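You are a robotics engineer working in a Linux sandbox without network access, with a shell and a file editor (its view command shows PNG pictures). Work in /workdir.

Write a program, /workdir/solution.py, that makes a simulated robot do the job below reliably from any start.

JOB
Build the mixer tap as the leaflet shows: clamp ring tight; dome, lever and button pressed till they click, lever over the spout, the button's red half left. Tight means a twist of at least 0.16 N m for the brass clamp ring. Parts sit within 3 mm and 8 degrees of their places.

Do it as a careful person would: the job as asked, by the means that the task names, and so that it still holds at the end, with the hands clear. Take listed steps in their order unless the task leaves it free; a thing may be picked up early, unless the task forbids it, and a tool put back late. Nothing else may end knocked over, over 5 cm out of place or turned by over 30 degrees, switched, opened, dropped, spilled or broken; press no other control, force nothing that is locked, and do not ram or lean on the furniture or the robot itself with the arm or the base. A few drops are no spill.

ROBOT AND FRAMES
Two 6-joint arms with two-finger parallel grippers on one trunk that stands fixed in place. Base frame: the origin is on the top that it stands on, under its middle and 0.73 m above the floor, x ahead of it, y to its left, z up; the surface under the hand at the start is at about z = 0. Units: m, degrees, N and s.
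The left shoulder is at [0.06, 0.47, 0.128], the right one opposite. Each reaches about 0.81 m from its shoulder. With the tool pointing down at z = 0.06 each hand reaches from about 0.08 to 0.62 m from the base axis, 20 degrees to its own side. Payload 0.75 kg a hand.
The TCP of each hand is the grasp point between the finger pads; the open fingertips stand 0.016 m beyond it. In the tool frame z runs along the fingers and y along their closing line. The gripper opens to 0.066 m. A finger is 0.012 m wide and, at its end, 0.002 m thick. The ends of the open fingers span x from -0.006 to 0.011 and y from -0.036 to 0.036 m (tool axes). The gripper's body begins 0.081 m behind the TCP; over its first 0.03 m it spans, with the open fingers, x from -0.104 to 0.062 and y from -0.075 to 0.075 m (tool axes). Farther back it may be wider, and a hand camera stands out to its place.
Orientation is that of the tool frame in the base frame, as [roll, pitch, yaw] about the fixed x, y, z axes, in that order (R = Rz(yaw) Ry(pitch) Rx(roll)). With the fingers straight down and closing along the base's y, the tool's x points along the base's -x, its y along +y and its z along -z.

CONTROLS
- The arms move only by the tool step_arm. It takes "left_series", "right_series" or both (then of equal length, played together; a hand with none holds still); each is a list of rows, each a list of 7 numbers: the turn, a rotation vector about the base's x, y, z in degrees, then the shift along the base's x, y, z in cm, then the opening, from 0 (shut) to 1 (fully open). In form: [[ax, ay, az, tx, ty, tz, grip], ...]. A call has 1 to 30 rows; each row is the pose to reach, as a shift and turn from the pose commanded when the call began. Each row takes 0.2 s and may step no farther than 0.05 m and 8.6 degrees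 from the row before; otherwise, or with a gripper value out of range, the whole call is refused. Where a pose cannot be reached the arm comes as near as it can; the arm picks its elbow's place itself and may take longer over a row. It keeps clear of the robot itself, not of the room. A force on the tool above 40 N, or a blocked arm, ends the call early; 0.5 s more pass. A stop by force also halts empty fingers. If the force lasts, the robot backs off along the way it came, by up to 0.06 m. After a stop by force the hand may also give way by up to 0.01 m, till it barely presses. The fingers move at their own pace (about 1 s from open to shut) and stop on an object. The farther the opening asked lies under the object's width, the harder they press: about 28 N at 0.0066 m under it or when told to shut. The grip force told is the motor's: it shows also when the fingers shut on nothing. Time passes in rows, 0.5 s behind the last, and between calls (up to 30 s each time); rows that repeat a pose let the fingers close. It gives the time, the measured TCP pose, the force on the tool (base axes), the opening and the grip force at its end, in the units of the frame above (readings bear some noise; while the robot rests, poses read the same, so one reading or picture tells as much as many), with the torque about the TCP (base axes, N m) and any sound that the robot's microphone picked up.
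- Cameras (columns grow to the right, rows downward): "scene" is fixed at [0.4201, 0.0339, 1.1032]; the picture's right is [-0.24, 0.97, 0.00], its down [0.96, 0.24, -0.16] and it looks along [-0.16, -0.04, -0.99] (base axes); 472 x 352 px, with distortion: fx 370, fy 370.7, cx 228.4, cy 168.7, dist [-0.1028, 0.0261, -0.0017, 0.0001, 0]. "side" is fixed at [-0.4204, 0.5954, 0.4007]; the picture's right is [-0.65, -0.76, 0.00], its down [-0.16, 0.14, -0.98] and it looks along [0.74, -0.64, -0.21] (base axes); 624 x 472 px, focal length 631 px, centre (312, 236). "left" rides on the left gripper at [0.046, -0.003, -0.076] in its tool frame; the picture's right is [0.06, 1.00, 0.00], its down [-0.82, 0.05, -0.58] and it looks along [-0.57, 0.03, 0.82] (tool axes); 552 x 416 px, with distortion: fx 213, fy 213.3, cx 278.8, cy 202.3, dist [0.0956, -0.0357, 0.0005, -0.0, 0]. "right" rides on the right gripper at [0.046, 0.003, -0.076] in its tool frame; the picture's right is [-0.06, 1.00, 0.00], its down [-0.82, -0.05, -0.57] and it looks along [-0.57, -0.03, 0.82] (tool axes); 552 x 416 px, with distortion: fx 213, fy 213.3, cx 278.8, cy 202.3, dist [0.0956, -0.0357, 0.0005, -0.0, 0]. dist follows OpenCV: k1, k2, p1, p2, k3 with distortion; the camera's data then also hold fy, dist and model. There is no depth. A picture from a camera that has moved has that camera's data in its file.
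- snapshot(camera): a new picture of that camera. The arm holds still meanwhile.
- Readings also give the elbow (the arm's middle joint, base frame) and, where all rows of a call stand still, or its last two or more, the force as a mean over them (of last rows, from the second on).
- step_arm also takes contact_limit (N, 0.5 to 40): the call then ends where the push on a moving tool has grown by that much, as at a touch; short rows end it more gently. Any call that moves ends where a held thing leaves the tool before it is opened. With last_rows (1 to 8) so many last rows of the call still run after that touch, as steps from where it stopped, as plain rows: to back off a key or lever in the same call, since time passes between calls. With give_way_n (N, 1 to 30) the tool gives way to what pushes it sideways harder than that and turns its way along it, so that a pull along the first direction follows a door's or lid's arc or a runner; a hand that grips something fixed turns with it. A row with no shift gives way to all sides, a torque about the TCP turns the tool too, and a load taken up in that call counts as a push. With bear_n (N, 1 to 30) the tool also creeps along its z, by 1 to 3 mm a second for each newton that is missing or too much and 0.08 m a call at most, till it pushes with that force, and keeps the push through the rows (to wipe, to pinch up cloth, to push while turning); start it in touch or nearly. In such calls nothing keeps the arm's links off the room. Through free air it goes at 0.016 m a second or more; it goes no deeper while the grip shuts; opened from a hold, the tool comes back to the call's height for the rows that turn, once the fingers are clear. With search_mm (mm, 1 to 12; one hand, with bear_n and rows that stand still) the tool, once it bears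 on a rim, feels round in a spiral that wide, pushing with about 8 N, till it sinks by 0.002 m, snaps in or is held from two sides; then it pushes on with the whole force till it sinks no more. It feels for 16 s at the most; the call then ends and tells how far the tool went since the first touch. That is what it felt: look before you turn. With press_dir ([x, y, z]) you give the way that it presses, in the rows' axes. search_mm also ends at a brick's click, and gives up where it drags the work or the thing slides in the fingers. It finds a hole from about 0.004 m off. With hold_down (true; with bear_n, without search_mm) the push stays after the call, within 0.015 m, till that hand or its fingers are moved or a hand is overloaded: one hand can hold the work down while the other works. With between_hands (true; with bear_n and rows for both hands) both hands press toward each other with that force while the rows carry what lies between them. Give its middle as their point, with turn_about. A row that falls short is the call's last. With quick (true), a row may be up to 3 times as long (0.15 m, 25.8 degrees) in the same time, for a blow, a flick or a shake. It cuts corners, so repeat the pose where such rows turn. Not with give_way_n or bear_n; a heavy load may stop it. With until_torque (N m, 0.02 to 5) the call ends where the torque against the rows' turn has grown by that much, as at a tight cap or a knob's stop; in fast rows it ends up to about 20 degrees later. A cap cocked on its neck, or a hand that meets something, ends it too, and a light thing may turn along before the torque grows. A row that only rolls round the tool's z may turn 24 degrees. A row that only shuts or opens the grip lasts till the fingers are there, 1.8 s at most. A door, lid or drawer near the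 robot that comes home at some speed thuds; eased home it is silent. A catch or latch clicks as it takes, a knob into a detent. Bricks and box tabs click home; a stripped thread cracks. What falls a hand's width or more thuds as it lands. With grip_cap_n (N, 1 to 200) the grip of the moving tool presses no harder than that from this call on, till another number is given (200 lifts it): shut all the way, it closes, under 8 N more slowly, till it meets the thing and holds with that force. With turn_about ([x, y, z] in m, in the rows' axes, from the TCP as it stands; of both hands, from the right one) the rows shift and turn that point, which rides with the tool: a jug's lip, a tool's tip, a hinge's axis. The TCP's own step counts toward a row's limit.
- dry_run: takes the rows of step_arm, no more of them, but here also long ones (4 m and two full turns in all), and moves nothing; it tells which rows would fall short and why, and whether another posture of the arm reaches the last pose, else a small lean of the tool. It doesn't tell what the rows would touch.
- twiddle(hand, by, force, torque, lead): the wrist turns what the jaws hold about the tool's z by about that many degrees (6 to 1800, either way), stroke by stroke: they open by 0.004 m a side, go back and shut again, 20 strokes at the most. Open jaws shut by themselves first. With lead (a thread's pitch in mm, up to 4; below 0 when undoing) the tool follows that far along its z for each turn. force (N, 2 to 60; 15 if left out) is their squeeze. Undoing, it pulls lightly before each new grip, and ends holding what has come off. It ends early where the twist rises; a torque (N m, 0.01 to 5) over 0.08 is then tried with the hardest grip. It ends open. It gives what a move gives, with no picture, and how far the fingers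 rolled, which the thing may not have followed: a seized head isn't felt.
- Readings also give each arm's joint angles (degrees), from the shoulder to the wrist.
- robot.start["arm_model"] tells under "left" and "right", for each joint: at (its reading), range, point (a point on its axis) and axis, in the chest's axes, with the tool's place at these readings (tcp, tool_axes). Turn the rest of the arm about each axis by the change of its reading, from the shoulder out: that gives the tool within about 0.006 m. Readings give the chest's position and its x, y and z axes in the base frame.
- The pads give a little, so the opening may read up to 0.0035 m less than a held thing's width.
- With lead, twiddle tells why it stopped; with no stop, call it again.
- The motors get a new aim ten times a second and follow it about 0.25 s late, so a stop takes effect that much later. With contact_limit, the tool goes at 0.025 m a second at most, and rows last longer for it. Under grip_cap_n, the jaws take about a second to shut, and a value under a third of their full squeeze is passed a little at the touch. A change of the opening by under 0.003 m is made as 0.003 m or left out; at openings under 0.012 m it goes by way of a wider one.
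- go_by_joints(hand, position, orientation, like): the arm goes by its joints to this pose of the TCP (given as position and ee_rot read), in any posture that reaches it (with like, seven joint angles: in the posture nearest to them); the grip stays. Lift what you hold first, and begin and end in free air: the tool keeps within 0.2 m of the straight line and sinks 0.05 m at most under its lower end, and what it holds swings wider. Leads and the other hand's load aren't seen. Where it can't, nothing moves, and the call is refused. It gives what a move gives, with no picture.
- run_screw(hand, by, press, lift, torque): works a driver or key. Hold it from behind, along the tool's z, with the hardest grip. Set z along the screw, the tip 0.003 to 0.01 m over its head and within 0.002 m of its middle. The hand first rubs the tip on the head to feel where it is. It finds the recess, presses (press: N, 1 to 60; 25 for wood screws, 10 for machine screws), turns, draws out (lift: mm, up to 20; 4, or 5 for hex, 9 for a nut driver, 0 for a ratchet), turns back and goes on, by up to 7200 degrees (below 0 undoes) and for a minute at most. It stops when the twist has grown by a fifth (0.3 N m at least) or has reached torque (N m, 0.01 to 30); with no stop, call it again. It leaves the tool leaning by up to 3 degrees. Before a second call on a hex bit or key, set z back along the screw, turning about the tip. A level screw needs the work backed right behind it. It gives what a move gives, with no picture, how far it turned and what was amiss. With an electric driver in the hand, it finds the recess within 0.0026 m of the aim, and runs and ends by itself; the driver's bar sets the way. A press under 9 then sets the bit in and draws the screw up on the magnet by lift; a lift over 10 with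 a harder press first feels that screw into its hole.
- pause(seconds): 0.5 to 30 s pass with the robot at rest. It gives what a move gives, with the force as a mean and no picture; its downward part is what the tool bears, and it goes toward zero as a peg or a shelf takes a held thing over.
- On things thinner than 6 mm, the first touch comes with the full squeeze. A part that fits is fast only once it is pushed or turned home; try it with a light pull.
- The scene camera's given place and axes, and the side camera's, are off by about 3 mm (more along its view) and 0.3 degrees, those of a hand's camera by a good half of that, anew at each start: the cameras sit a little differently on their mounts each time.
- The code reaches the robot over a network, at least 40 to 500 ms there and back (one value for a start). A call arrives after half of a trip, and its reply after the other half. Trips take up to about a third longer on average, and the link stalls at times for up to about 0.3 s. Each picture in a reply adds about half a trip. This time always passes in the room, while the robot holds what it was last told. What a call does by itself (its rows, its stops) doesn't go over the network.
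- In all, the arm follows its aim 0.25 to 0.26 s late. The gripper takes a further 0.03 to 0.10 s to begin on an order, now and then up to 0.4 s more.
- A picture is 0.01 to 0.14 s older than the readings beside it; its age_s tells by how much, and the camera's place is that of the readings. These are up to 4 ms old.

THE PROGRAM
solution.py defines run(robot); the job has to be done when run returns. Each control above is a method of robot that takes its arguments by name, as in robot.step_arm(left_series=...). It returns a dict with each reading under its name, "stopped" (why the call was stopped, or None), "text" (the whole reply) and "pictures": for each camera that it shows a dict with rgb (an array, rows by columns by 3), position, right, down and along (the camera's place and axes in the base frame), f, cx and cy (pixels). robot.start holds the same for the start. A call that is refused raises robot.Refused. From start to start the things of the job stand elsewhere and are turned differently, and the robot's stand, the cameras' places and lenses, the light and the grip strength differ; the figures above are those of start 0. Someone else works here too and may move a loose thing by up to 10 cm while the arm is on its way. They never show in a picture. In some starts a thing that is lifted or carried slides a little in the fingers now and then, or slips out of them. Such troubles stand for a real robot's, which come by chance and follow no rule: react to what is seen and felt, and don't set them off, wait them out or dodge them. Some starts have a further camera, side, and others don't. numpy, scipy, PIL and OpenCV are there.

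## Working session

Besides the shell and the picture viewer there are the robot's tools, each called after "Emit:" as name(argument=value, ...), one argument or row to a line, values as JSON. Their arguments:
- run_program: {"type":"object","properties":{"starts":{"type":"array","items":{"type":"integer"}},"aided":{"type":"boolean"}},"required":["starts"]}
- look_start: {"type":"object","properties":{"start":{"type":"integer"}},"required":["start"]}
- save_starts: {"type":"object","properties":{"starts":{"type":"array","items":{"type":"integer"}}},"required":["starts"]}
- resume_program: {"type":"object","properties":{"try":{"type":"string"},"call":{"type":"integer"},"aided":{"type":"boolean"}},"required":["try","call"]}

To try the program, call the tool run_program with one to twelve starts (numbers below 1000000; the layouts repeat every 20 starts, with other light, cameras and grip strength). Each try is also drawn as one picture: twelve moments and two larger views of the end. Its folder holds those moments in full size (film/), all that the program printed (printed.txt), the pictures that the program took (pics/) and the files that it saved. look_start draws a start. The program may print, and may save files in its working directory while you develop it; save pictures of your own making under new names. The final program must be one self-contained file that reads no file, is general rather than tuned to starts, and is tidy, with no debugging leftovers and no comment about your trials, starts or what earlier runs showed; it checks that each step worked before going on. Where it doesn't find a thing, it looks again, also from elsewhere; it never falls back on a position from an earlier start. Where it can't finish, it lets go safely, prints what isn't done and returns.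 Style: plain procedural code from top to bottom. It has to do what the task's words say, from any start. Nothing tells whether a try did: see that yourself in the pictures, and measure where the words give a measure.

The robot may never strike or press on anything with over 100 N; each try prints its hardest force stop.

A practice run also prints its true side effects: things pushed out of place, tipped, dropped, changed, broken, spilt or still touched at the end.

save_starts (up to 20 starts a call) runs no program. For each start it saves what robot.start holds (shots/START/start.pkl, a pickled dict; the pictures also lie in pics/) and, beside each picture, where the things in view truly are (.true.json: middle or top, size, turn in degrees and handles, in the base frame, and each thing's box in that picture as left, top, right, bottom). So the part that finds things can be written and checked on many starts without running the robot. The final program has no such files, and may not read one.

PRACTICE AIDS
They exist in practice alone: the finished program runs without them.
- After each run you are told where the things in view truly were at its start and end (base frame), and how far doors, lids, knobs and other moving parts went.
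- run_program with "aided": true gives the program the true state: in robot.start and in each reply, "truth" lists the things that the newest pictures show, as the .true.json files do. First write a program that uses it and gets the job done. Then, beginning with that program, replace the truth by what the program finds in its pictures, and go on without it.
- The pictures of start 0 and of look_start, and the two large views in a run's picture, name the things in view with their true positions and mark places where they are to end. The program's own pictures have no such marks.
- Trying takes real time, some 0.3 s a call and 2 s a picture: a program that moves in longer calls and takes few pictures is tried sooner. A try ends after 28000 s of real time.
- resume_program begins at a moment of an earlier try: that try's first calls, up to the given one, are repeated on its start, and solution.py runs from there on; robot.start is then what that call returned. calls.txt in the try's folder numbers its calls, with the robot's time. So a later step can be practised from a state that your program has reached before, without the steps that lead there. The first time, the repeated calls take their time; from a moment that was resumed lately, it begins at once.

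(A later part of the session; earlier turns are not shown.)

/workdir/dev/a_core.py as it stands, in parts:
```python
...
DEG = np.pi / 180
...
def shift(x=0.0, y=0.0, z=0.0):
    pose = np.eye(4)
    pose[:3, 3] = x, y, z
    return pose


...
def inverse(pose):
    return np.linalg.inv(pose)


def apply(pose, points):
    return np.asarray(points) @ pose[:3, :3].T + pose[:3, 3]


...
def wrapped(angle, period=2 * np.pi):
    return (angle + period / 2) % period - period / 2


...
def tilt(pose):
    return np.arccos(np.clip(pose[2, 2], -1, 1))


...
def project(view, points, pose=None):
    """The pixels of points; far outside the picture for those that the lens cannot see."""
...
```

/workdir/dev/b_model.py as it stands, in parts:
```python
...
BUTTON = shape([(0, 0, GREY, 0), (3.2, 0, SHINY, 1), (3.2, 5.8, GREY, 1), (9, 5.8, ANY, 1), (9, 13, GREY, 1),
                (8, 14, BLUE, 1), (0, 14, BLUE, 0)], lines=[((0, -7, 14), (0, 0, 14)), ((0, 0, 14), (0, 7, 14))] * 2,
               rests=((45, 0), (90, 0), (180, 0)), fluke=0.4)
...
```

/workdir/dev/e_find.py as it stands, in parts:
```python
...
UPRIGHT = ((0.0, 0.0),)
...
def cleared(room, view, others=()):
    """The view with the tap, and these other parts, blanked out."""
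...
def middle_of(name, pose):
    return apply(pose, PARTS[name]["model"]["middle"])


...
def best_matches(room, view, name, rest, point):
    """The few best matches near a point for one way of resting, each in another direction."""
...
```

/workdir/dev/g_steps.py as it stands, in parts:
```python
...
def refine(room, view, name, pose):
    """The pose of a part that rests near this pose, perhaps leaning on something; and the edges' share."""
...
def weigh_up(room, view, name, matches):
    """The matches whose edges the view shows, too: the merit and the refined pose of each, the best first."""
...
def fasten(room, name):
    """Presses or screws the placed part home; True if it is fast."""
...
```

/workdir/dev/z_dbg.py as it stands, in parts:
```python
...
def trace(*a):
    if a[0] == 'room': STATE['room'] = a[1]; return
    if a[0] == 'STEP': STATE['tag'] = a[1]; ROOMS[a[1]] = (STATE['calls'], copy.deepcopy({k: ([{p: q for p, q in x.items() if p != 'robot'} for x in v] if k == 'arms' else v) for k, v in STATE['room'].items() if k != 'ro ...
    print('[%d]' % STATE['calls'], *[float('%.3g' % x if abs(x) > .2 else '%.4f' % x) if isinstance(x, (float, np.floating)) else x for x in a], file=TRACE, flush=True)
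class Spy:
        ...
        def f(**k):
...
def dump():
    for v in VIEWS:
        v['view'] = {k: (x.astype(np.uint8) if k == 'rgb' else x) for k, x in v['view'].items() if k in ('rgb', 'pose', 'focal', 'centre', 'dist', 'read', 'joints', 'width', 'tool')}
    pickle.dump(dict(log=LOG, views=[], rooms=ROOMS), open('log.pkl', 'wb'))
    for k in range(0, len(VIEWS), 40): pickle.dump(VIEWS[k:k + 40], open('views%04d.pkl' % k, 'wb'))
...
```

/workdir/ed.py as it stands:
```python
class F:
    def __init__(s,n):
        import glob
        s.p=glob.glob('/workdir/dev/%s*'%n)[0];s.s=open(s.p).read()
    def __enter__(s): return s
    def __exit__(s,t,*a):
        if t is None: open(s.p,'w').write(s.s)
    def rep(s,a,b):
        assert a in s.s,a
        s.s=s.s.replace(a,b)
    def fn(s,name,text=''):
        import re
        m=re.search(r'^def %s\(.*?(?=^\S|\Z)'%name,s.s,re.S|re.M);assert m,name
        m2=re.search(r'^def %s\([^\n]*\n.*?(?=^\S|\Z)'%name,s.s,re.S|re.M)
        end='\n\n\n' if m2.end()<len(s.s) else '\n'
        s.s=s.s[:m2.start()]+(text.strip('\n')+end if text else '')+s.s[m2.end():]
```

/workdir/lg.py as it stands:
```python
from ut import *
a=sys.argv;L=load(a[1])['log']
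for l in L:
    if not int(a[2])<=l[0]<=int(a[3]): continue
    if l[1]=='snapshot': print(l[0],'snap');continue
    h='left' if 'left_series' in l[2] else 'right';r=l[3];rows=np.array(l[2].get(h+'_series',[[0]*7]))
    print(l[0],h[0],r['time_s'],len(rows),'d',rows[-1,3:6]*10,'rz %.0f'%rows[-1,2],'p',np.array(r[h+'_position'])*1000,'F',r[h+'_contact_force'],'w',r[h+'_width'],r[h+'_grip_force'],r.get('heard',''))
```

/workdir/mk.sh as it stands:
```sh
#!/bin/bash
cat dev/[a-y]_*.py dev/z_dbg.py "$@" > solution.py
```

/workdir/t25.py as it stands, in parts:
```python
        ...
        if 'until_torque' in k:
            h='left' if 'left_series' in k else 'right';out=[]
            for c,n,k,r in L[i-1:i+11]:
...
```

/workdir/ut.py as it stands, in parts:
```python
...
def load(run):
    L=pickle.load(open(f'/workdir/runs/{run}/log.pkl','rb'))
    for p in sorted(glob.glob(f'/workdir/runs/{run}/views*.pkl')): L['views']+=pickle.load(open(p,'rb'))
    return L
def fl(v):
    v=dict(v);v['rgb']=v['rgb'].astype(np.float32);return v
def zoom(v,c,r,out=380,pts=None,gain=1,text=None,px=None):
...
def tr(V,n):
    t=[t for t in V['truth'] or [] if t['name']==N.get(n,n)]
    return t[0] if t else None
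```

```bash
cd /workdir && grep -h "heard" runs/0*/trace.txt | grep -v step_arm | head; grep -oh "heard: .*" runs/0*/trace.txt | sed 's/ |.*//' | sort | uniq -c | sort -rn | head -20; python3 lg.py 041_start257 446 459 | cut -c1-120;  python3 lg.py 041_start257 470 488 | cut -c1-120; python3 - <<'E'
import pickle
L=pickle.load(open('runs/041_start257/log.pkl','rb'))
last=None
for c,n,k,r in L['log']:
    if 440<c<490 and r.get('truth'):
        t={x['name']:x for x in r['truth']}
        s=[(t[m]['centre'],t[m]['foot_top_z'],t[m]['tilt'],t[m]['yaw']) for m in ('hot and cold button','tap lever','chrome dome') if m in t]
        if s!=last: print(c,n,s)
        last=s
E
```

```text
    251 heard: snap
     17 heard: thud
      9 heard: pop
      4 heard: thud, thud
      4 heard: pop, snap
      3 heard: snap, snap
      2 heard: snap, pop
446 r 615.4 2 d [ 0.1  0.2 -2.1] rz -0 p [339.2   1.3 190.8] F [-1.8, -3.5, -0.5] w 0.0047 0.1 
447 r 616.4 2 d [ 0.1  0.2 -2. ] rz 0 p [339.5   1.7 190.8] F [0.7, 0.3, 1.8] w 0.0047 0.6 
448 r 617.3 2 d [ 0.1  0.2 -2. ] rz -0 p [339.7   2.  190.7] F [-2.8, -5.8, 4.2] w 0.0047 0.1 
449 r 618.9 5 d [-0.4 -6.1 -6.9] rz 0 p [339.    0.7 190.1] F [2.3, 5.4, 10.6] w 0.0047 0.3 
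450 r 620.1 3 d [ 0.1 -1.8 -5.6] rz 0 p [338.9   0.6 190.1] F [3.5, 5.9, 14.7] w 0.0047 0.2 
451 r 621.3 3 d [ 0.1 -1.7 -5.1] rz 0 p [338.8   0.6 190. ] F [1.3, 5.8, 16.1] w 0.0047 0.5 
452 r 622.5 3 d [ 0.  -1.7 -5.2] rz 0 p [338.4  -0.1 189.3] F [3.2, 8.5, 16.9] w 0.0047 0.0 pop, snap
453 r 623.9 4 d [ 0.1 -1.4 -5.9] rz 0 p [338.3  -0.2 189.2] F [2.1, 4.8, 21.2] w 0.0047 0.0 
454 r 625.1 3 d [ 0.  -1.4 -5.2] rz 0 p [338.1  -0.4 189.1] F [2.0, 6.0, 24.7] w 0.0047 0.1 
455 r 626.5 3 d [ 0.  -1.4 -5.2] rz 0 p [338.1  -0.5 189.1] F [3.1, 8.7, 28.7] w 0.0047 0.4 
456 r 627.7 3 d [-0.1 -1.5 -5. ] rz 0 p [338.1  -0.5 189.1] F [2.1, 9.5, 31.1] w 0.0047 0.2 
457 r 628.9 3 d [-0.2 -1.6 -5. ] rz 0 p [338.   -0.5 189.1] F [1.9, 8.2, 33.1] w 0.0047 0.2 
458 r 630.0 3 d [-1.2 17.3 58.2] rz 1 p [337.7  -0.4 190.6] F [-1.3, -4.3, -1.7] w 0.0047 0.0 
459 r 631.0 2 d [ 3.1  0.2 18.7] rz -1 p [341.6  -0.  212.4] F [-2.0, -3.6, -1.0] w 0.0047 0.0 
470 r 647.1 1 d [-0.2 -0.3  2.2] rz 0 p [340.7  -1.8 190.8] F [0.8, 1.2, -0.5] w 0.0036 0.2 
471 r 647.9 1 d [0.7 1.1 2.6] rz -0 p [341.5  -1.8 194.3] F [3.1, 4.6, 0.7] w 0.0036 0.1 
472 r 648.7 1 d [-1.   1.   0.2] rz 0 p [341.3  -1.7 194.3] F [1.8, 2.5, 0.2] w 0.0036 0.1 
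473 r 649.4 1 d [0.3 0.3 0.1] rz -0 p [341.3  -0.5 195.8] F [-0.1, -0.3, -1.6] w 0.0036 0.1 
474 r 651.6 8 d [  1.1   1.7 -14.4] rz -0 p [340.8   0.2 194.2] F [-1.4, -3.3, -1.3] w 0.0036 0.1 
475 r 652.6 2 d [ 0.1  0.2 -2. ] rz 0 p [341.    0.3 193.4] F [-1.2, -1.3, -0.9] w 0.0036 0.0 
476 r 653.6 2 d [ 0.1  0.2 -2. ] rz 0 p [341.1   0.8 192.2] F [-0.9, -1.2, 0.7] w 0.0036 0.0 
477 r 654.6 2 d [ 0.1  0.2 -2. ] rz -0 p [341.    0.7 191.4] F [1.2, 1.1, 1.3] w 0.0036 0.1 
478 r 655.6 2 d [ 0.1  0.2 -2. ] rz 0 p [341.4   1.1 189.7] F [0.2, 0.8, 3.8] w 0.0036 0.0 
479 r 656.4 1 d [ 0.1  0.1 -0.9] rz -0 p [341.1   1.1 189.6] F [-2.5, -3.7, 1.8] w 0.0036 0.1 
480 r 657.3 2 d [ 0.1  0.2 -2.1] rz -0 p [341.2   1.1 189.7] F [-0.7, -0.5, 3.3] w 0.0036 0.1 
481 r 658.1 1 d [ 0.1  0.1 -0.9] rz -0 p [341.3   1.3 189.6] F [0.7, 0.5, 4.5] w 0.0036 0.1 
482 r 660.1 7 d [ -0.5  -8.4 -11.1] rz -0 p [341.3   0.3 189.5] F [4.5, 9.5, 15.6] w 0.0036 0.1 
483 r 661.3 3 d [-0.2 -1.8 -5.2] rz 0 p [341.   -0.3 189.6] F [4.1, 8.1, 16.6] w 0.0036 0.0 
484 r 662.5 3 d [-0.1 -1.5 -5.1] rz 0 p [340.8  -0.8 189.7] F [4.5, 8.3, 17.0] w 0.0036 0.1 
485 r 663.7 3 d [-0.1 -1.3 -5. ] rz 0 p [340.5  -0.9 189.7] F [3.4, 8.2, 20.3] w 0.0036 0.0 snap
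486 r 664.9 3 d [-0.1  9.6 33.4] rz 0 p [340.2  -1.  189.7] F [0.4, 2.2, 4.2] w 0.0036 0.0 
487 r 666.1 3 d [0.5 1.8 7.5] rz -0 p [340.8  -0.  190.4] F [2.6, 2.6, 1.1] w 0.0036 0.1 
488 r 667.1 2 d [ 1.6 -0.7 19.8] rz -1 p [339.5  -0.  215.4] F [-2.2, -4.3, -2.5] w 0.0036 0.1 
441 step_arm [([0.335, 0.001, 0.168], [0.161, 0.175], 0, -90.0), ([0.304, 0.001, 0.15], [0.135, 0.165], 0, -91.0), ([0.335, 0.0, 0.118], [0.1, 0.135], 0, -176.0)]
447 step_arm [([0.335, 0.001, 0.168], [0.16, 0.175], 2, -89.0), ([0.304, 0.001, 0.15], [0.135, 0.165], 0, -91.0), ([0.335, 0.0, 0.118], [0.1, 0.135], 0, -176.0)]
448 step_arm [([0.335, 0.001, 0.168], [0.16, 0.176], 4, -89.0), ([0.304, 0.001, 0.15], [0.135, 0.165], 0, -91.0), ([0.335, 0.0, 0.118], [0.1, 0.135], 0, -176.0)]
449 step_arm [([0.335, 0.0, 0.167], [0.16, 0.175], 0, -89.0), ([0.304, 0.001, 0.15], [0.135, 0.165], 0, -91.0), ([0.335, 0.0, 0.118], [0.1, 0.135], 0, -176.0)]
450 step_arm [([0.335, 0.0, 0.167], [0.16, 0.174], 0, -89.0), ([0.304, 0.001, 0.15], [0.135, 0.165], 0, -91.0), ([0.335, 0.0, 0.118], [0.1, 0.135], 0, -176.0)]
452 step_arm [([0.334, -0.001, 0.167], [0.159, 0.174], 1, -89.0), ([0.303, 0.0, 0.15], [0.135, 0.165], 0, -90.0), ([0.335, 0.0, 0.118], [0.1, 0.135], 0, -175.0)]
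453 step_arm [([0.334, -0.001, 0.166], [0.159, 0.173], 0, -88.0), ([0.303, -0.001, 0.15], [0.135, 0.165], 0, -90.0), ([0.335, 0.0, 0.118], [0.1, 0.135], 0, -175.0)]
454 step_arm [([0.334, -0.001, 0.166], [0.159, 0.173], 0, -88.0), ([0.303, -0.001, 0.15], [0.135, 0.165], 0, -90.0), ([0.335, -0.001, 0.118], [0.1, 0.135], 0, -175.0)]
456 step_arm [([0.334, -0.001, 0.166], [0.159, 0.174], 1, -88.0), ([0.303, -0.001, 0.15], [0.135, 0.165], 0, -90.0), ([0.335, -0.001, 0.118], [0.1, 0.135], 0, -175.0)]
458 step_arm [([0.334, -0.001, 0.166], [0.159, 0.174], 0, -88.0), ([0.303, -0.001, 0.15], [0.135, 0.165], 0, -89.0), ([0.335, 0.0, 0.118], [0.1, 0.135], 0, -175.0)]
478 step_arm [([0.334, 0.0, 0.166], [0.159, 0.174], 0, -88.0), ([0.303, 0.0, 0.15], [0.135, 0.165], 0, -89.0), ([0.335, 0.0, 0.118], [0.1, 0.135], 0, -175.0)]
479 step_arm [([0.334, 0.0, 0.166], [0.159, 0.173], 0, -88.0), ([0.303, -0.001, 0.15], [0.135, 0.165], 0, -89.0), ([0.335, 0.0, 0.118], [0.1, 0.135], 0, -175.0)]
480 step_arm [([0.334, 0.0, 0.166], [0.159, 0.173], 0, -88.0), ([0.303, -0.001, 0.15], [0.135, 0.165], 0, -89.0), ([0.335, 0.0, 0.118], [0.1, 0.135], 0, -176.0)]
481 step_arm [([0.334, 0.0, 0.166], [0.159, 0.174], 0, -88.0), ([0.303, 0.0, 0.15], [0.135, 0.165], 0, -89.0), ([0.335, 0.0, 0.118], [0.1, 0.135], 0, -176.0)]
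482 step_arm [([0.334, -0.001, 0.166], [0.159, 0.173], 0, -87.0), ([0.304, -0.001, 0.15], [0.135, 0.165], 0, -89.0), ([0.335, 0.0, 0.118], [0.1, 0.135], 0, -176.0)]
483 step_arm [([0.334, -0.001, 0.167], [0.159, 0.174], 1, -87.0), ([0.303, -0.001, 0.15], [0.135, 0.166], 1, -89.0), ([0.335, 0.0, 0.118], [0.1, 0.135], 0, -176.0)]
484 step_arm [([0.334, -0.001, 0.167], [0.159, 0.174], 1, -87.0), ([0.303, -0.002, 0.15], [0.134, 0.166], 1, -89.0), ([0.335, 0.0, 0.118], [0.1, 0.135], 0, -176.0)]
485 step_arm [([0.334, -0.002, 0.167], [0.159, 0.174], 1, -87.0), ([0.303, -0.002, 0.15], [0.134, 0.166], 1, -89.0), ([0.335, 0.0, 0.118], [0.1, 0.135], 0, -176.0)]
486 step_arm [([0.334, -0.001, 0.167], [0.159, 0.174], 1, -87.0), ([0.303, -0.002, 0.15], [0.134, 0.166], 1, -89.0), ([0.335, 0.0, 0.118], [0.1, 0.135], 0, -176.0)]
487 step_arm [([0.335, 0.0, 0.166], [0.159, 0.173], 0, -87.0), ([0.304, -0.001, 0.15], [0.135, 0.165], 0, -89.0), ([0.335, 0.0, 0.118], [0.1, 0.135], 0, -176.0)]
```

```bash
cd /workdir && cat > /tmp/e.py <<'E'
from ed import F
with F('g_') as f:
    f.rep('''            room["done"].append(name)
''', '''            room["done"].append(name)
        if "button" in room["done"]:   # a catch may have popped open since
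            room["done"].remove("button")
            if any(fasten(room, "button") for _ in range(3)):
                room["done"].append("button")
''')
E
PYTHONPATH=. python3 /tmp/e.py; ./mk.sh; for s in 252 260; do echo == $s; sed -n '/STEP button/,/STEP waste/p' runs/041_start$s/trace.txt | grep "inspect\|SETBACK\|lead\|on tap\|pressed" | cut -c1-150; done
```

```text
== 252
[410] inspect button 0: 1.35 45: 1.08 45: 1.07 45: 0.95 45: 0.80 ERR [1.1 0.  0. ] yaw -1 | true [  81. -230.    0.] tilt 0
[412] inspect button 0: 2.45 45: 1.91 45: 1.80 45: 1.55 ERR [0.9 0.8 0. ] yaw -1 | true [  81. -230.    0.] tilt 0
[427] SETBACK button stopped in row 7 (right hand): the held thing left the tool; the commanded pose is now the measured one
[431] inspect button 
[433] lead 0.212 [ 318.1 -441.9    0. ]
[435] inspect button 180: 1.68 90: 1.50 90: 1.49 90: 1.44 90: 1.35 ERR [ 0.9 -0.8  0. ] | true tilt 180
[437] inspect button 180: 2.75 90: 2.27 90: 2.26 90: 2.22 90: 2.13 ERR [ 1.7 -0.1  0. ] | true tilt 180
[455] inspect button 90: 1.44 90: 1.24 90: 1.17 90: 1.16 90: 1.14 ERR [ 0.8 -0.3 -0. ] | true tilt 90
[457] inspect button 90: 2.88 90: 2.49 90: 2.33 90: 2.29 90: 2.23 ERR [ 1.3  0.3 -0. ] | true tilt 90
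[477] inspect button 90: 1.42 90: 1.33 90: 1.23 90: 1.20 90: 1.19 ERR [-3.  -3.3 -0. ] | true tilt 90
[479] inspect button 90: 2.51 90: 2.41 90: 2.34 90: 2.30 90: 2.16 ERR [-0.7 -4.3 -0. ] | true tilt 90
[505] inspect button 180: 1.49 90: 1.35 90: 1.34 90: 1.31 90: 1.30 ERR [ 0.9 -0.6 -0. ] | true tilt 180
[507] inspect button 180: 2.76 90: 2.43 90: 2.36 90: 2.33 90: 2.32 ERR [ 1.4 -1.  -0. ] | true tilt 180
[525] inspect button 90: 1.47 90: 1.30 90: 1.21 90: 1.12 90: 1.06 ERR [ 0.7 -0.3 -0. ] | true tilt 90
[527] inspect button 90: 2.88 90: 2.39 90: 2.39 90: 2.28 90: 2.18 ERR [ 0.6 -0.2 -0. ] | true tilt 90
[549] inspect button 90: 1.34 90: 1.22 90: 1.19 90: 1.16 180: 1.07 ERR [ 1.4 -5.3 -0. ] | true tilt 90
[551] inspect button 90: 2.48 90: 2.42 90: 2.24 90: 2.14 180: 2.07 ERR [ 0. -4. -0.] | true tilt 90
[574] inspect button 180: 1.43 90: 1.40 90: 1.32 90: 1.29 90: 1.29 ERR [0.3 0.3 0. ] | true tilt 180
[576] inspect button 180: 2.46 90: 2.28 90: 2.20 90: 2.18 90: 2.09 ERR [0.6 0.3 0. ] | true tilt 180
[595] inspect button 90: 1.45 90: 1.20 90: 1.16 90: 1.14 90: 1.13 ERR [ 1.1 -0.1 -0. ] | true tilt 90
[597] inspect button 90: 2.85 90: 2.39 90: 2.28 90: 2.22 90: 2.17 ERR [ 0.8 -0.3 -0. ] | true tilt 90
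[618] inspect button 90: 1.21 90: 1.20 90: 1.13 180: 1.13 45: 0.89 ERR [-4.2  0.8 -0. ] | true tilt 90
[620] inspect button 90: 2.49 90: 2.37 90: 2.11 180: 2.06 45: 1.67 ERR [ 0.4 -1.4 -0. ] | true tilt 90
[641] inspect button 0: 1.46 45: 1.23 45: 1.22 45: 1.21 45: 1.16 ERR [ 0.5  0.  -0. ] yaw -0 | true [ 157. -360.    0.] tilt 0
[643] inspect button 0: 2.78 45: 2.32 45: 2.18 45: 2.16 45: 2.15 ERR [ 0.8  0.7 -0. ] yaw -0 | true [ 157. -360.    0.] tilt 0
[687] on tap 0.86 0.807 [-0.8  0.5  1.6 -0.4  0.  -0.7] ERR [ 0.2  0.6 -0.4] yaw 0 | true [ -1.   0. 161.] tilt 0
[711] pressed 0.1611 3
== 260
[421] inspect button 0: 1.58 45: 1.21 45: 1.20 45: 1.18 45: 1.18 ERR [ 1.3  0.2 -0. ] yaw -0 | true [  80. -290.    0.] tilt 0
[423] inspect button 0: 3.07 45: 2.40 45: 2.37 45: 2.33 45: 2.24 ERR [ 0.3 -0.5 -0. ] yaw -0 | true [  80. -290.    0.] tilt 0
[480] on tap 0.866 0.605 [ 0.7  0.3  1.3 -0.3  0.2 11.6] ERR [ 0.7  0.3 -0.7] yaw 1 | true [  0.   0. 161.] tilt 0
[504] inspect button 0: 1.53 45: 1.30 45: 1.24 45: 1.23 45: 1.17 ERR [ 0.3 -0.1 -0. ] yaw 1 | true [-190.  -58.    0.] tilt 0
[506] inspect button 0: 2.95 45: 2.42 45: 2.38 45: 2.08 45: 2.03 ERR [ 0.4  0.4 -0. ] yaw -1 | true [-190.  -58.    0.] tilt 0
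[523] SETBACK button stopped in row 7 (left hand): the held thing left the tool; the commanded pose is now the measured one
[527] inspect button 180: 1.43 90: 1.36 90: 1.35 90: 1.34 90: 1.33 ERR [ 0.5 -0.  -0. ] | true tilt 180
[529] inspect button 180: 2.49 90: 2.16 90: 2.15 90: 2.14 90: 2.05 ERR [ 0.8  0.  -0. ] | true tilt 180
[553] inspect button 90: 1.09 90: 1.01 ERR [ 4.8 -3.9  0. ] | true tilt 90
[555] inspect button 90: 2.19 ERR [ 1.1  0.7 -0. ] | true tilt 90
[576] inspect button 0: 1.43 45: 1.12 45: 1.09 45: 1.07 45: 1.05 ERR [ 0.1 -0.4 -0. ] yaw -2 | true [-144. -239.    0.] tilt 0
[578] inspect button 0: 2.85 45: 2.23 45: 2.23 45: 2.16 45: 1.99 ERR [ 0.5 -1.  -0. ] yaw -1 | true [-144. -239.    0.] tilt 0
[591] SETBACK button stopped in row 7 (right hand): the held thing left the tool; the commanded pose is now the measured one
[595] inspect button 180: 1.74 90: 1.46 90: 1.43 90: 1.42 90: 1.40 ERR [0.3 0.  0. ] | true tilt 180
[597] inspect button 180: 2.80 90: 2.38 90: 2.27 90: 2.26 90: 2.17 ERR [ 1.4 -0.3  0. ] | true tilt 180
[616] inspect button 90: 1.05 90: 1.01 ERR [ 0.5 -4.5 -0. ] | true tilt 90
[618] inspect button 90: 2.36 90: 2.24 ERR [ 1.7 -1.4 -0. ] | true tilt 90
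[625] SETBACK button the fingers did not get round it
[629] inspect button 90: 1.21 90: 1.19 90: 1.08 90: 1.06 90: 1.05 ERR [ 2.7 -1.3 -0. ] | true tilt 90
[631] inspect button 90: 2.54 90: 2.35 90: 2.20 90: 2.17 45: 1.29 ERR [ 5.4 -0.9 -0. ] | true tilt 90
[652] inspect button 
[654] lead 0.371 [ 251.  -298.5    9. ]
[656] inspect button 90: 1.28 90: 1.26 90: 1.20 180: 1.18 90: 1.16 ERR [-1.5  1.3  2. ] | true tilt 180
[658] inspect button 180: 2.89 90: 2.52 90: 2.51 90: 2.50 90: 2.22 ERR [ 0.2 -0.6  0. ] | true tilt 180
[678] inspect button 90: 1.36 90: 1.17 180: 1.12 90: 1.06 90: 1.01 ERR [-0.1 -1.1 -0. ] | true tilt 90
[680] inspect button 90: 2.72 180: 2.44 90: 2.40 90: 2.34 90: 2.30 ERR [ 0.1 -0.9 -0. ] | true tilt 90
[700] inspect button 0: 1.32 45: 1.15 45: 0.97 45: 0.96 45: 0.93 ERR [ 1.2  0.  -0. ] yaw 1 | true [-143. -240.    0.] tilt 0
[702] inspect button 0: 2.79 45: 2.24 45: 2.18 45: 2.04 45: 2.00 ERR [ 1.2 -0.9 -0. ] yaw 0 | true [-143. -240.    0.] tilt 0
[753] on tap 0.857 0.737 [ 0.4  0.3  1.4 -0.4  0.2 -0.9] ERR [ 0.5  0.4 -0.6] yaw 0 | true [  0.   0. 161.] tilt 0
[772] pressed 0.1612 3
```

```bash
cd /workdir && cat > tt.py <<'E'
"""tt.py RUN from to NAME: the true state of a thing, merged with the trace"""
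import pickle,sys
d='runs/'+sys.argv[1];a,b=int(sys.argv[2]),int(sys.argv[3])
L=pickle.load(open(d+'/log.pkl','rb'));last=None;out=[]
for c,n,k,r in L['log']:
    if a<=c<=b and r.get('truth'):
        s=[(t['centre'],t['foot_top_z'],t['tilt'],t['yaw']) for t in r['truth'] if sys.argv[4] in t['name']]
        h='left' if 'left_series' in k else 'right'
        if s!=last and s: out.append((c,'      %d %s w %s'%(c,s[0],r.get(h+'_width'))));last=s
for l in open(d+'/trace.txt'):
    c=int(l[1:l.index(']')])
    if a<=c<=b and 'noplan' not in l: out.append((c+.5,l.strip()[:130]))
for c,l in sorted(out,key=lambda x:x[0]): print(l)
E
python3 tt.py 041_start252 457 505 button; python3 tt.py 041_start252 527 574 button
```

```text
      457 ([0.392, -0.3, 0.009], [-0.002, 0.02], 90, 30.0) w None
[457] inspect button 90: 2.88 90: 2.49 90: 2.33 90: 2.29 90: 2.23 ERR [ 1.3  0.3 -0. ] | true tilt 90
[457] plan right 3.09 lean 44.0 yaws None 90.0
[457] plan right 0.1438 lean 90.0 yaws -59.8 60.2
[459] sight 0.847 0.647 ERR [ 0.9 -0.2  0. ] | true tilt 90
[461] sight 0.89 0.737 ERR [ 0.9 -0.3  0. ] | true tilt 90
[464] sight 0.91 0.746 ERR [ 1.3 -0.3  0.1] | true tilt 90
      466 ([0.392, -0.3, 0.054], [0.043, 0.065], 90, 30.0) w 0.0165
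[467] held 0.703 [ 0.1 -0.3 -0.   0.3  0.2  0.1] ERR [ 1.7 -0.3 -0.5] | true tilt 90
      468 ([0.442, -0.36, 0.034], [0.023, 0.045], 90, 150.0) w 0.0165
      469 ([0.444, -0.36, 0.016], [0.005, 0.027], 90, 149.0) w 0.0165
      470 ([0.443, -0.358, 0.015], [0.004, 0.026], 90, 148.0) w 0.0165
      471 ([0.44, -0.359, 0.012], [0.001, 0.023], 89, 146.0) w 0.0165
      472 ([0.44, -0.359, 0.009], [-0.002, 0.02], 89, 145.0) w 0.0165
      474 ([0.439, -0.359, 0.009], [-0.003, 0.021], 90, 150.0) w 0.0285
[475] plan right 0.0 lean 0.0 yaws None 15.0
[477] inspect button 90: 1.42 90: 1.33 90: 1.23 90: 1.20 90: 1.19 ERR [-3.  -3.3 -0. ] | true tilt 90
[477] plan right 0.0516 lean 0.0 yaws None 90.0
[479] inspect button 90: 2.51 90: 2.41 90: 2.34 90: 2.30 90: 2.16 ERR [-0.7 -4.3 -0. ] | true tilt 90
[479] plan right 7.4 lean 57.0 yaws 66.9 120.0
[481] sight 0.656 0.546 ERR [-0.6 -6.  -0. ] | true tilt 90
[483] sight 0.637 0.509 ERR [ 0.5 -6.5 -0.1] | true tilt 90
[490] sight 0.517 0.435 ERR [ 0.7 -6.3 -0.1] | true tilt 90
      491 ([0.441, -0.36, 0.009], [-0.001, 0.019], 90, 151.0) w 0.0165
      492 ([0.442, -0.359, 0.051], [0.041, 0.062], 90, 151.0) w 0.0165
      493 ([0.442, -0.359, 0.052], [0.041, 0.062], 90, 151.0) w None
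[493] held 0.478 [ 0.6  1.1  0.  -0.7  0.4 -0.2] ERR [-1.9 -6.   0.8] | true tilt 90
[493] plan right 6.09 lean 58.3 yaws None 121.0
      494 ([0.395, -0.3, 0.045], [0.037, 0.052], 179, -70.0) w 0.0165
      495 ([0.388, -0.299, 0.01], [0.002, 0.018], 175, -70.0) w 0.0165
      496 ([0.39, -0.299, 0.016], [0.008, 0.024], 176, -69.0) w 0.0165
      497 ([0.39, -0.3, 0.014], [0.006, 0.021], 176, -69.0) w 0.0165
      498 ([0.389, -0.3, 0.011], [0.003, 0.018], 176, -69.0) w 0.0165
      499 ([0.389, -0.3, 0.01], [0.002, 0.018], 176, -69.0) w 0.0165
      502 ([0.39, -0.3, 0.007], [0.0, 0.014], 180, -70.0) w 0.0283
[503] plan right 0.0001 lean 0.0 yaws None 30.0
[505] inspect button 180: 1.49 90: 1.35 90: 1.34 90: 1.31 90: 1.30 ERR [ 0.9 -0.6 -0. ] | true tilt 180
[505] plan right 0.0476 lean 0.0 yaws None -45.0
      527 ([0.389, -0.3, 0.009], [-0.002, 0.019], 90, 30.0) w None
[527] inspect button 90: 2.88 90: 2.39 90: 2.39 90: 2.28 90: 2.18 ERR [ 0.6 -0.2 -0. ] | true tilt 90
[527] plan right 3.1 lean 44.0 yaws None 90.0
[527] plan right 0.1509 lean 90.0 yaws -59.5 60.5
[529] sight 0.849 0.576 ERR [ 0.7 -0.4 -0. ] | true tilt 90
[531] sight 0.875 0.619 ERR [ 0.6 -0.4 -0. ] | true tilt 90
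[538] sight 0.897 0.689 ERR [ 0.7 -0.4  0. ] | true tilt 90
      539 ([0.388, -0.301, 0.009], [-0.001, 0.019], 90, 31.0) w 0.0165
      540 ([0.388, -0.3, 0.054], [0.043, 0.064], 90, 31.0) w 0.0165
      541 ([0.388, -0.3, 0.054], [0.044, 0.064], 90, 31.0) w None
[541] held 0.697 [ 0.2 -0.3 -0.1  0.2  0.1 -0.1] ERR [ 1.3 -0.3 -0.5] | true tilt 90
      542 ([0.443, -0.359, 0.035], [0.025, 0.045], 90, 152.0) w 0.0165
      543 ([0.441, -0.358, 0.013], [0.003, 0.023], 89, 152.0) w 0.0165
      544 ([0.442, -0.359, 0.01], [0.0, 0.02], 89, 152.0) w 0.0165
      545 ([0.442, -0.359, 0.009], [-0.001, 0.019], 89, 152.0) w 0.0165
      546 ([0.439, -0.358, 0.009], [-0.003, 0.021], 90, 152.0) w 0.0285
[547] plan right 0.0 lean 0.0 yaws None 15.0
[549] inspect button 90: 1.34 90: 1.22 90: 1.19 90: 1.16 180: 1.07 ERR [ 1.4 -5.3 -0. ] | true tilt 90
[549] plan right 0.052 lean 0.0 yaws None 90.0
[551] inspect button 90: 2.48 90: 2.42 90: 2.24 90: 2.14 180: 2.07 ERR [ 0. -4. -0.] | true tilt 90
[551] plan right 7.05 lean 50.0 yaws 57.9 90.0
[553] sight 0.627 0.466 ERR [ 0.4 -5.8  0. ] | true tilt 90
[555] sight 0.598 0.39 ERR [ 0.4 -6.7 -0. ] | true tilt 90
[562] sight 0.375 0.342 ERR [-1.7 -4.4 -0. ] | true tilt 90
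      563 ([0.442, -0.359, 0.009], [-0.001, 0.019], 90, 152.0) w 0.0165
      564 ([0.441, -0.359, 0.05], [0.04, 0.061], 90, 152.0) w 0.0165
      565 ([0.441, -0.359, 0.051], [0.04, 0.062], 90, 152.0) w None
[565] held 0.444 [ 0.1  0.4  0.   0.1 -0.1  0.1] ERR [-2.  -4.1  0.2] | true tilt 90
[565] plan right 4.32 lean 49.6 yaws None 90.6
      566 ([0.391, -0.3, 0.036], [0.029, 0.043], 179, 168.0) w 0.0165
      567 ([0.39, -0.3, 0.015], [0.008, 0.023], 179, 168.0) w 0.0165
      568 ([0.39, -0.3, 0.014], [0.006, 0.021], 179, 168.0) w 0.0165
      569 ([0.39, -0.3, 0.012], [0.004, 0.019], 179, 168.0) w 0.0165
      570 ([0.388, -0.3, 0.009], [0.002, 0.016], 178, 168.0) w 0.0165
      571 ([0.388, -0.3, 0.007], [0.0, 0.014], 180, 169.0) w 0.0278
[572] plan right 0.0001 lean 0.0 yaws None 30.0
[574] inspect button 180: 1.43 90: 1.40 90: 1.32 90: 1.29 90: 1.29 ERR [0.3 0.3 0. ] | true tilt 180
[574] plan right 0.048 lean 0.0 yaws None -45.0
```

```bash
cd /workdir && sed -n 200,290p dev/e_find.py; sed -n 110,170p dev/b_model.py; cat ut.py
```

```text
def middle_of(name, pose):
    return apply(pose, PARTS[name]["model"]["middle"])


def best_match(room, view, name, poses, point, reach):
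    """The likeness and the pose of what looks most like the part near a point."""
    best = (-1.0, None)
    for level in set(ground_at(room, ground_grid(shift(*point), reach, reach).reshape(-1, 3))):
        for pose in poses:
            start = shift(*point[:2], level) @ pose
            scores, places = likeness(view, PARTS[name]["model"], start, reach)
            scores[ground_at(room, places - pose[:3, 3]) != level] = -1
            place = shift(*(places[scores.argmax()] - start[:3, 3])) @ start
            middle = np.r_[middle_of(name, place), 0][None]
            if scores.max() > best[0] and gaps(np.array(room["fixtures"]), middle).min() > 0:
                best = scores.max(), place
    return best


def best_matches(room, view, name, rest, point):
    """The few best matches near a point for one way of resting, each in another direction."""
    least = 0.5 if name == "button" and rest[0] > 60 * DEG else PARTS[name]["sure"]
    poses = rest_poses(name, [rest], 5 if name in ("lever", "waste rod") else 15)
    matches = [best_match(room, view, name, [pose], point, 0.045) for pose in poses]
    best = []
    for score, pose in sorted(matches, key=lambda match: -match[0]):
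        if score > least and all(np.linalg.norm(difference(pose, other)[3:]) > 40 * DEG for _, other in best):
            best.append((score, pose))
    return best[:5 if rest[0] else 1]


def sightings(room, view, name, rests=UPRIGHT):
    """What may be the part, resting in one of these ways, anywhere in the view: the likeliest first."""
    found, poses, eye = [], rest_poses(name, rests), view["pose"]
    for x in np.arange(*TABLE_X, 0.08):
        for y in np.arange(*TABLE_Y, 0.08):
            spot = room["tap"] @ shift(x, y)
            shown, table = (share_of(view, key, ground_grid(spot, 0.06, 0.003)) for key in (PLAIN, "table"))
            if shown > 0.002 and apart(spot, eye) < 1.3 * eye[2, 3] and (table > 0.1 or ground_at(room, spot[:3, 3])):
                found.append(best_match(room, view, name, poses, spot[:3, 3], 0.041))
    return sorted((one for one in found if one[0] > 0.12), key=lambda one: -one[0])


def find_stands(view):
    """The small wooden stands beside the board, as low obstacles."""
    spots = ground_grid(shift(0.25, 0, 0.005), 0.5, 0.002)
    pixels = project(view, spots)
    wood, table = (np.nan_to_num(sample(colours_in(view)[key], pixels)) for key in ("wood", "table"))
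    labels, count = ndimage.label(ndimage.binary_closing(wood > 0.5, iterations=2))
    stands = []
    for label in range(1, count + 1):
        area = ndimage.binary_fill_holes(labels == label) if 150 < (labels == label).sum() < 900 else None
        if area is not None and wood[area].mean() > 0.8 \
                and table[ndimage.binary_dilation(area, iterations=7) & ~area].mean() > 0.15:
            (x, y), (long, wide), angle = cv2.minAreaRect(spots[area][:, :2].astype(np.float32))
            stands.append([x, y, angle * DEG, long / 2, wide / 2, 0, 0.012])
    return stands


def red_side(view, name, pose):
    """The pose, turned so that an upright button's red half lies where the view shows it."""
    if name != "button" or tilt(pose) > FALLEN:
        return pose
    angles = np.arange(0, 360, 6) * DEG
    circle = np.c_[np.cos(angles), np.sin(angles), 0 * angles]
    points = np.array([radius * circle + [0, 0, 14] for radius in (3, 4, 5, 6)])
    pixels = project(view, apply(pose, points * MM))
    redness = np.nan_to_num(sample(colours_in(view)[RED] - colours_in(view)[BLUE], pixels)).sum(0)
    return pose @ spin(np.arctan2(-redness @ np.sin(angles), -redness @ np.cos(angles)))


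def lug_signs(view, pose, yaws):
    """For each of these turns of the cartridge, how clearly the view shows its blue lug (or not)."""
    lug = np.array([[x, y, z] for x in (-2, 0, 2) for y, z in ((19, 20), (20.5, 19), (20.5, 16), (20.5, 13))]) * MM
    signs = []
    for yaw in yaws:
        turned = pose @ spin(yaw - heading(pose))
        shown = ~hidden_by(CARTRIDGE, apply(inverse(turned), view["pose"][:3, 3]), lug)
        blue = np.nan_to_num(sample(colours_in(view)[BLUE], project(view, apply(turned, lug[None]))))[0]
        signs.append(((blue - 0.3) * shown).mean())
    return np.array(signs)
    for other, place in view.get("in the way", []):
        hidden |= hidden_by(other, apply(inverse(place), view["pose"][:3, 3]), apply(inverse(place), points))
    return edges[~hidden, :3], edges[~hidden, 3:]


def edge_strength(view, pixels, normals, reach):
    offsets, colour = profiles(view["rgb"], pixels, normals, reach + 2)
    slope = ndimage.gaussian_filter1d(colour, 1.5, 1, order=1)
    strength = np.linalg.norm(slope, axis=2) / np.sqrt((colour.mean(2) + 20) / 100)
    return offsets[4:-4], np.nan_to_num(strength[:, 4:-4])


def leeway(shifts, turns, frame=np.eye(4)):
    """The spread of a pose along and about a frame's axes, from millimetres and degrees."""
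    return np.kron(np.eye(2), frame[:3, :3]) * np.r_[np.multiply(shifts, MM), np.multiply(turns, DEG)]


def fit_part(view, model, guess, spread, pivot=0.0):
    """The part's pose from its edges in a hand's view, and the share of the edges that agree.

    spread is that of the guess, whose turns are about the point at height pivot on the axis."""
    about = shift(0, 0, pivot)
    pose, prior, share = guess, np.linalg.inv(spread @ spread.T), 0.0
    for reach in (20, 8, 3, 2):
        points, tangents = visible_edges(view, model, pose)
        if len(points) < 12:
            return guess, 0.0
        pixels, normals = edge_normals(view, apply(pose, points), tangents @ pose[:3, :3].T)
        slopes = np.stack([((project(view, apply(nudged(pose @ about, step) @ inverse(about), points)) - pixels)
                            * normals).sum(1) / 1e-6 for step in 1e-6 * np.eye(6)], 1)
        offsets, strength = edge_strength(view, pixels, normals, reach)
        so_far = difference(pose @ about, guess @ about)
        if reach > 3:
            broad = ndimage.gaussian_filter1d(np.sqrt(np.minimum(strength, 16)), reach / 8, 1)
            tries = np.random.default_rng(0).normal(size=(3000, 6)) @ spread.T * reach / 18
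            index = np.clip(np.rint((tries @ slopes.T - offsets[0]) * 2), 0, len(offsets) - 1).astype(int)
            oddness = ((tries + so_far) @ prior * (tries + so_far)).sum(1)
            step = tries[(broad[np.arange(len(points)), index].mean(1) - 0.015 * oddness).argmax()]
        else:
            errors, height = peaks(offsets, strength * np.exp(-0.25 * (offsets / reach) ** 2))
            seen = height > 1.5
            step, _, left = robust_step(slopes[seen], errors[seen], 1.2, reach, prior, so_far)
            share = (np.abs(left) < 0.8).sum() / max(12, (strength.max(1) > 0).sum())
        pose = nudged(pose @ about, step) @ inverse(about)
    return pose, share


def best_fit(view, model, guess, spread, other_guesses, wider, pivot=0.0):
    """The fit near the guess, unless a wider search finds a clearly better one."""
    def merit(found):
        pose, share = found
        return share + likeness(view, model, pose, margin=False)[0][0]
    near = fit_part(view, model, guess, spread, pivot)
    far = max((fit_part(view, model, other, wider, pivot) for other in other_guesses), key=merit, default=near)
    return far if merit(far) > merit(near) + model["fluke"] else near
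import sys,pickle,glob,json,os
import numpy as np,cv2
from mont import mont
for f in sorted(glob.glob('/workdir/dev/[a-y]_*.py')): exec(compile(open(f).read(),f,'exec'))
np.set_printoptions(suppress=True,precision=1,linewidth=200)
VERB=[0]
def trace(*a):
    if VERB[0]: print(*a)
def load(run):
    L=pickle.load(open(f'/workdir/runs/{run}/log.pkl','rb'))
    for p in sorted(glob.glob(f'/workdir/runs/{run}/views*.pkl')): L['views']+=pickle.load(open(p,'rb'))
    return L
def fl(v):
    v=dict(v);v['rgb']=v['rgb'].astype(np.float32);return v
def zoom(v,c,r,out=380,pts=None,gain=1,text=None,px=None):
    uv=project(v,np.array(c,float)) if len(c)==3 else np.array(c,float)
    if len(c)==3: r=r*v['focal'][0]/apply(inverse(v['pose']),c)[2]
    s=out/(2*r);M=np.array([[s,0,out/2-s*uv[0]],[0,s,out/2-s*uv[1]]])
    im=cv2.warpAffine(np.clip(v['rgb'][...,::-1]*float(gain),0,255).astype(np.uint8),M,(out,out),flags=cv2.INTER_CUBIC)
    for P,col in zip([project(v,p) for p in pts or []]+list(px or []),[(0,255,0),(255,0,255),(0,255,255),(0,0,255)]):
        for q in (P*s+M[:,2]):
            if np.abs(q).max()<2000: cv2.circle(im,tuple(np.round(q*16).astype(int)),14,col,-1,cv2.LINE_AA,4)
    if text: cv2.putText(im,str(text),(3,13),0,0.42,(0,255,255),1)
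    return im
def truth(i):
    T={}
    for f in glob.glob(f'/workdir/shots/{i%20}/pics/*.true.json'):
        for t in json.load(open(f))['things']: T[t['name']]=t
    return T
exec(open('/workdir/dev/z_dbg.py').read().split('finally: dump()')[1]);TRUTH={};STATE={}
def tr(V,n):
    t=[t for t in V['truth'] or [] if t['name']==N.get(n,n)]
    return t[0] if t else None
```

```bash
cd /workdir && cat > t30.py <<'E'
from ut import *
ims=[]
for run,calls in (('041_start252',(455,457,477,479,549,551,618,620)),('041_start260',(553,555,616,618,629,631,678,680))):
    L=load(run);room=L['rooms']['button'][1];room['robot']=None
    rod=[tr(V,'waste rod') for V in L['views'] if tr(V,'waste rod')][0]['centre'];W=room['tap']@inverse(shift(rod[0]-.08,rod[1]+.2))
    for V in L['views']:
        if V['call'] in calls:
            t=tr(V,'button');c=apply(W,t['centre']);v=fl(V['view']);cv=cleared(room,v)
            ms=best_matches(room,cv,'button',(90*DEG,0),c)
            out=[]
            for s,p in ms:
                q,sh=refine(room,cv,'button',p);out.append('%d:%.2f+%.2f'%(np.arctan2(q[1,2],q[0,2])/DEG,s,sh))
            d=v['pose'][:3,3]-c
            print(V['call'],'true yaw',t['yaw'],'eye az %d el %d'%(np.arctan2(d[1],d[0])/DEG,np.arctan2(d[2],np.hypot(*d[:2]))/DEG),*out)
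            ims.append(zoom(v,c,.02,150,text=V['call']))
cv2.imwrite('v/a.png',np.vstack([np.hstack(ims[:8]),np.hstack(ims[8:])]))
E
python3 t30.py
```

```text
455 true yaw 30.0 eye az -152 el 72 120:0.77+0.68 75:0.71+0.53 -32:0.69+0.48 30:0.63+0.48 -63:0.59+0.57
457 true yaw 30.0 eye az 131 el 71 120:0.81+0.64 18:0.69+0.56 -134:0.69+0.55 78:0.65+0.39 164:0.65+0.42
477 true yaw 150.0 eye az -165 el 72 71:0.81+0.57 119:0.75+0.41 28:0.73+0.47 -42:0.72+0.45 -95:0.71+0.40
479 true yaw 150.0 eye az -95 el 70 -119:0.68+0.53 31:0.65+0.53 90:0.62+0.34 -13:0.61+0.45 132:0.60+0.46
549 true yaw 152.0 eye az -165 el 72 106:0.83+0.36 -29:0.75+0.46 -118:0.74+0.47 61:0.74+0.53 -72:0.71+0.49
551 true yaw 152.0 eye az -92 el 69 -118:0.73+0.51 42:0.65+0.56 0:0.63+0.35 104:0.62+0.43 165:0.60+0.51
618 true yaw -117.0 eye az -165 el 72 106:0.77+0.32 145:0.75+0.38 60:0.70+0.47 -75:0.68+0.35 -30:0.65+0.54
620 true yaw -117.0 eye az -96 el 71 142:0.71+0.49 164:0.65+0.53 13:0.64+0.44 75:0.63+0.44 -86:0.53+0.35
553 true yaw -120.0 eye az -118 el 71 117:0.61+0.51 -21:0.55+0.66
555 true yaw -120.0 eye az 165 el 73 90:0.84+0.46 41:0.76+0.43 -122:0.74+0.47 -80:0.73+0.47 -30:0.73+0.57
616 true yaw 61.0 eye az -119 el 71 124:0.63+0.41 -6:0.58+0.45
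618 true yaw 61.0 eye az 165 el 71 88:0.85+0.46 31:0.78+0.50 -56:0.77+0.52 -116:0.74+0.52 -16:0.74+0.44
629 true yaw 61.0 eye az -52 el 70 178:0.67+0.54 122:0.64+0.60 -138:0.59+0.47 -18:0.58+0.49 73:0.57+0.50
631 true yaw 61.0 eye az 85 el 72 179:0.81+0.54 -19:0.79+0.47 -93:0.69+0.46 -135:0.67+0.42 141:0.66+0.44
678 true yaw 75.0 eye az -117 el 71 120:0.68+0.49 -16:0.67+0.70 28:0.65+0.42 75:0.58+0.46 163:0.56+0.57
680 true yaw 75.0 eye az 161 el 71 -122:0.81+0.46 42:0.80+0.48 -75:0.79+0.45 91:0.78+0.49 -5:0.77+0.50
```

View /workdir/v/a.png

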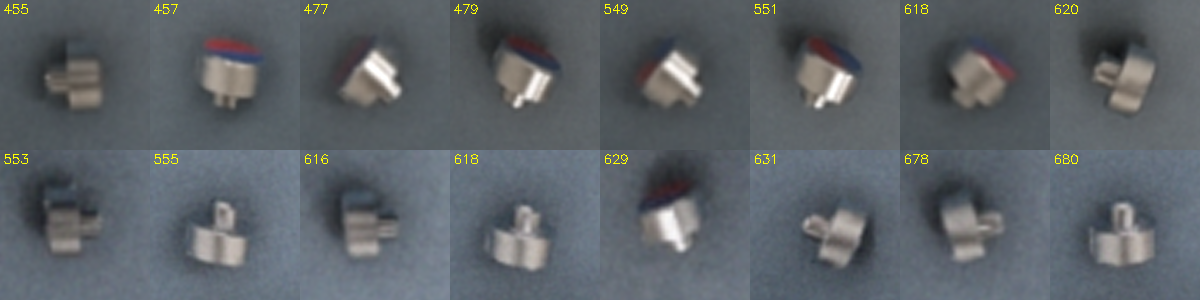

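```bash
cd /workdir && cat > t31.py <<'E'
"""collect close views of the loose button"""
from ut import *
D=[]
for d in sorted(glob.glob('runs/0*')):
    if not os.path.exists(d+'/trace.txt') or not os.path.exists(d+'/log.pkl'): continue
    calls=[int(l[1:l.index(']')]) for l in open(d+'/trace.txt') if 'inspect button' in l]
    if not any('inspect button' in l and 'true tilt' in l for l in open(d+'/trace.txt')) and d<'runs/038': continue
    try: L=load(d[5:]);room=L['rooms']['button'][1];room['robot']=None
    except Exception as e: continue
    rod=[tr(V,'waste rod') for V in L['views'] if tr(V,'waste rod')]
    if not rod: continue
    rod=rod[0]['centre'];W=room['tap']@inverse(shift(rod[0]-.08,rod[1]+.2));n=0
    for V in L['views']:
        t=tr(V,'button')
        if V['call'] in calls and t and V['cam']!='scene':
            c=apply(W,t['centre'])
            if np.linalg.norm(V['view']['pose'][:3,3]-c)<.23 and np.all(np.abs(project(V['view'],c)-[276,170])<[120,100]):
                D.append(dict(run=d[5:],call=V['call'],view=V['view'],room=room,t=t,c=c));n+=t['tilt']>30
    if n: print(d,n,end='; ')
pickle.dump(D,open('/tmp/btn.pkl','wb'));print(len(D),Counter(round(x['t']['tilt']/45)*45 for x in D))
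E
python3 t31.py
```

```text
runs/032_start141 6; runs/032_start146 4; runs/032_start152 4; runs/033_start141 6; runs/038_start238 1; runs/041_start249 2; runs/041_start252 18; runs/041_start260 15; 164 Counter({0: 108, 90: 34, 180: 19, 45: 3})
```

```bash
cd /workdir && cat > t32.py <<'E'
from ut import *
from multiprocessing import Pool
cv2.setNumThreads(1)
D=pickle.load(open('/tmp/btn.pkl','rb'))
if len(sys.argv)>1: exec(open(sys.argv[1]).read())
def ok(x,p):
    t=x['t']
    if abs(tilt(p)/DEG-t['tilt'])>20: return False
    if t['tilt']<20 or t['tilt']>160: return True
    return abs(wrapped(np.arctan2(p[1,2],p[0,2])-(t['yaw']+90)*DEG,np.pi))<22*DEG and np.linalg.norm(middle_of('button',p)-x['c'])<.0028 or t['tilt']<60 and np.linalg.norm(middle_of('button',p)-x['c'])<.003
def one(k):
    x=D[k];room=x['room'];name='button';room['places'].pop(name,None)
    view=cleared(room,fl(x['view']),room['places']);point=x['c']
    matches=[(s+.05,p) for s,p in best_matches(room,view,name,*UPRIGHT,point)]
    matches+=[m for rest in BUTTON['rests'] for m in best_matches(room,view,name,rest,point)]
    F=weigh_up(room,view,name,matches)
    g=max([m for m,p in F if ok(x,p)],default=0);b=max([m for m,p in F if not ok(x,p)],default=0)
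    return g,b
R=Pool(os.cpu_count()).map(one,range(len(D)))
for tl in (0,45,90,180):
    I=[k for k,x in enumerate(D) if round(x['t']['tilt']/45)*45==tl]
    m=np.array([R[k][0]-R[k][1] for k in I])
    print(tl,len(I),'right',(m>0).sum(),'absent',sum(R[k][0]==0 for k in I),'margin pct',np.percentile(m,[0,10,50])*100,[(D[k]['run'][-3:],D[k]['call'],round(100*(R[k][0]-R[k][1]))) for k in I if R[k][0]<=R[k][1]][:12])
E
nproc; time python3 t32.py
```

```text
2
0 108 right 107 absent 1 margin pct [-93.6  12.3  22.9] [('251', 352, -94)]
45 3 right 3 absent 0 margin pct [ 9.  15.2 40. ] []
90 34 right 19 absent 9 margin pct [-138.1 -123.6    2.6] [('141', 91, -9), ('141', 93, -2), ('146', 59, -121), ('146', 61, -17), ('146', 71, -127), ('141', 515, -124), ('252', 477, -138), ('252', 549, -127), ('252', 618, -119), ('260', 553, -121), ('260', 616, -104), ('260', 618, -14)]
180 19 right 12 absent 6 margin pct [-16.    0.    7.2] [('141', 60, 0), ('252', 437, 0), ('252', 576, 0), ('260', 529, 0), ('260', 597, 0), ('260', 652, 0), ('260', 656, -16)]
real	0m54.719s
user	1m46.739s
sys	0m1.554s
```

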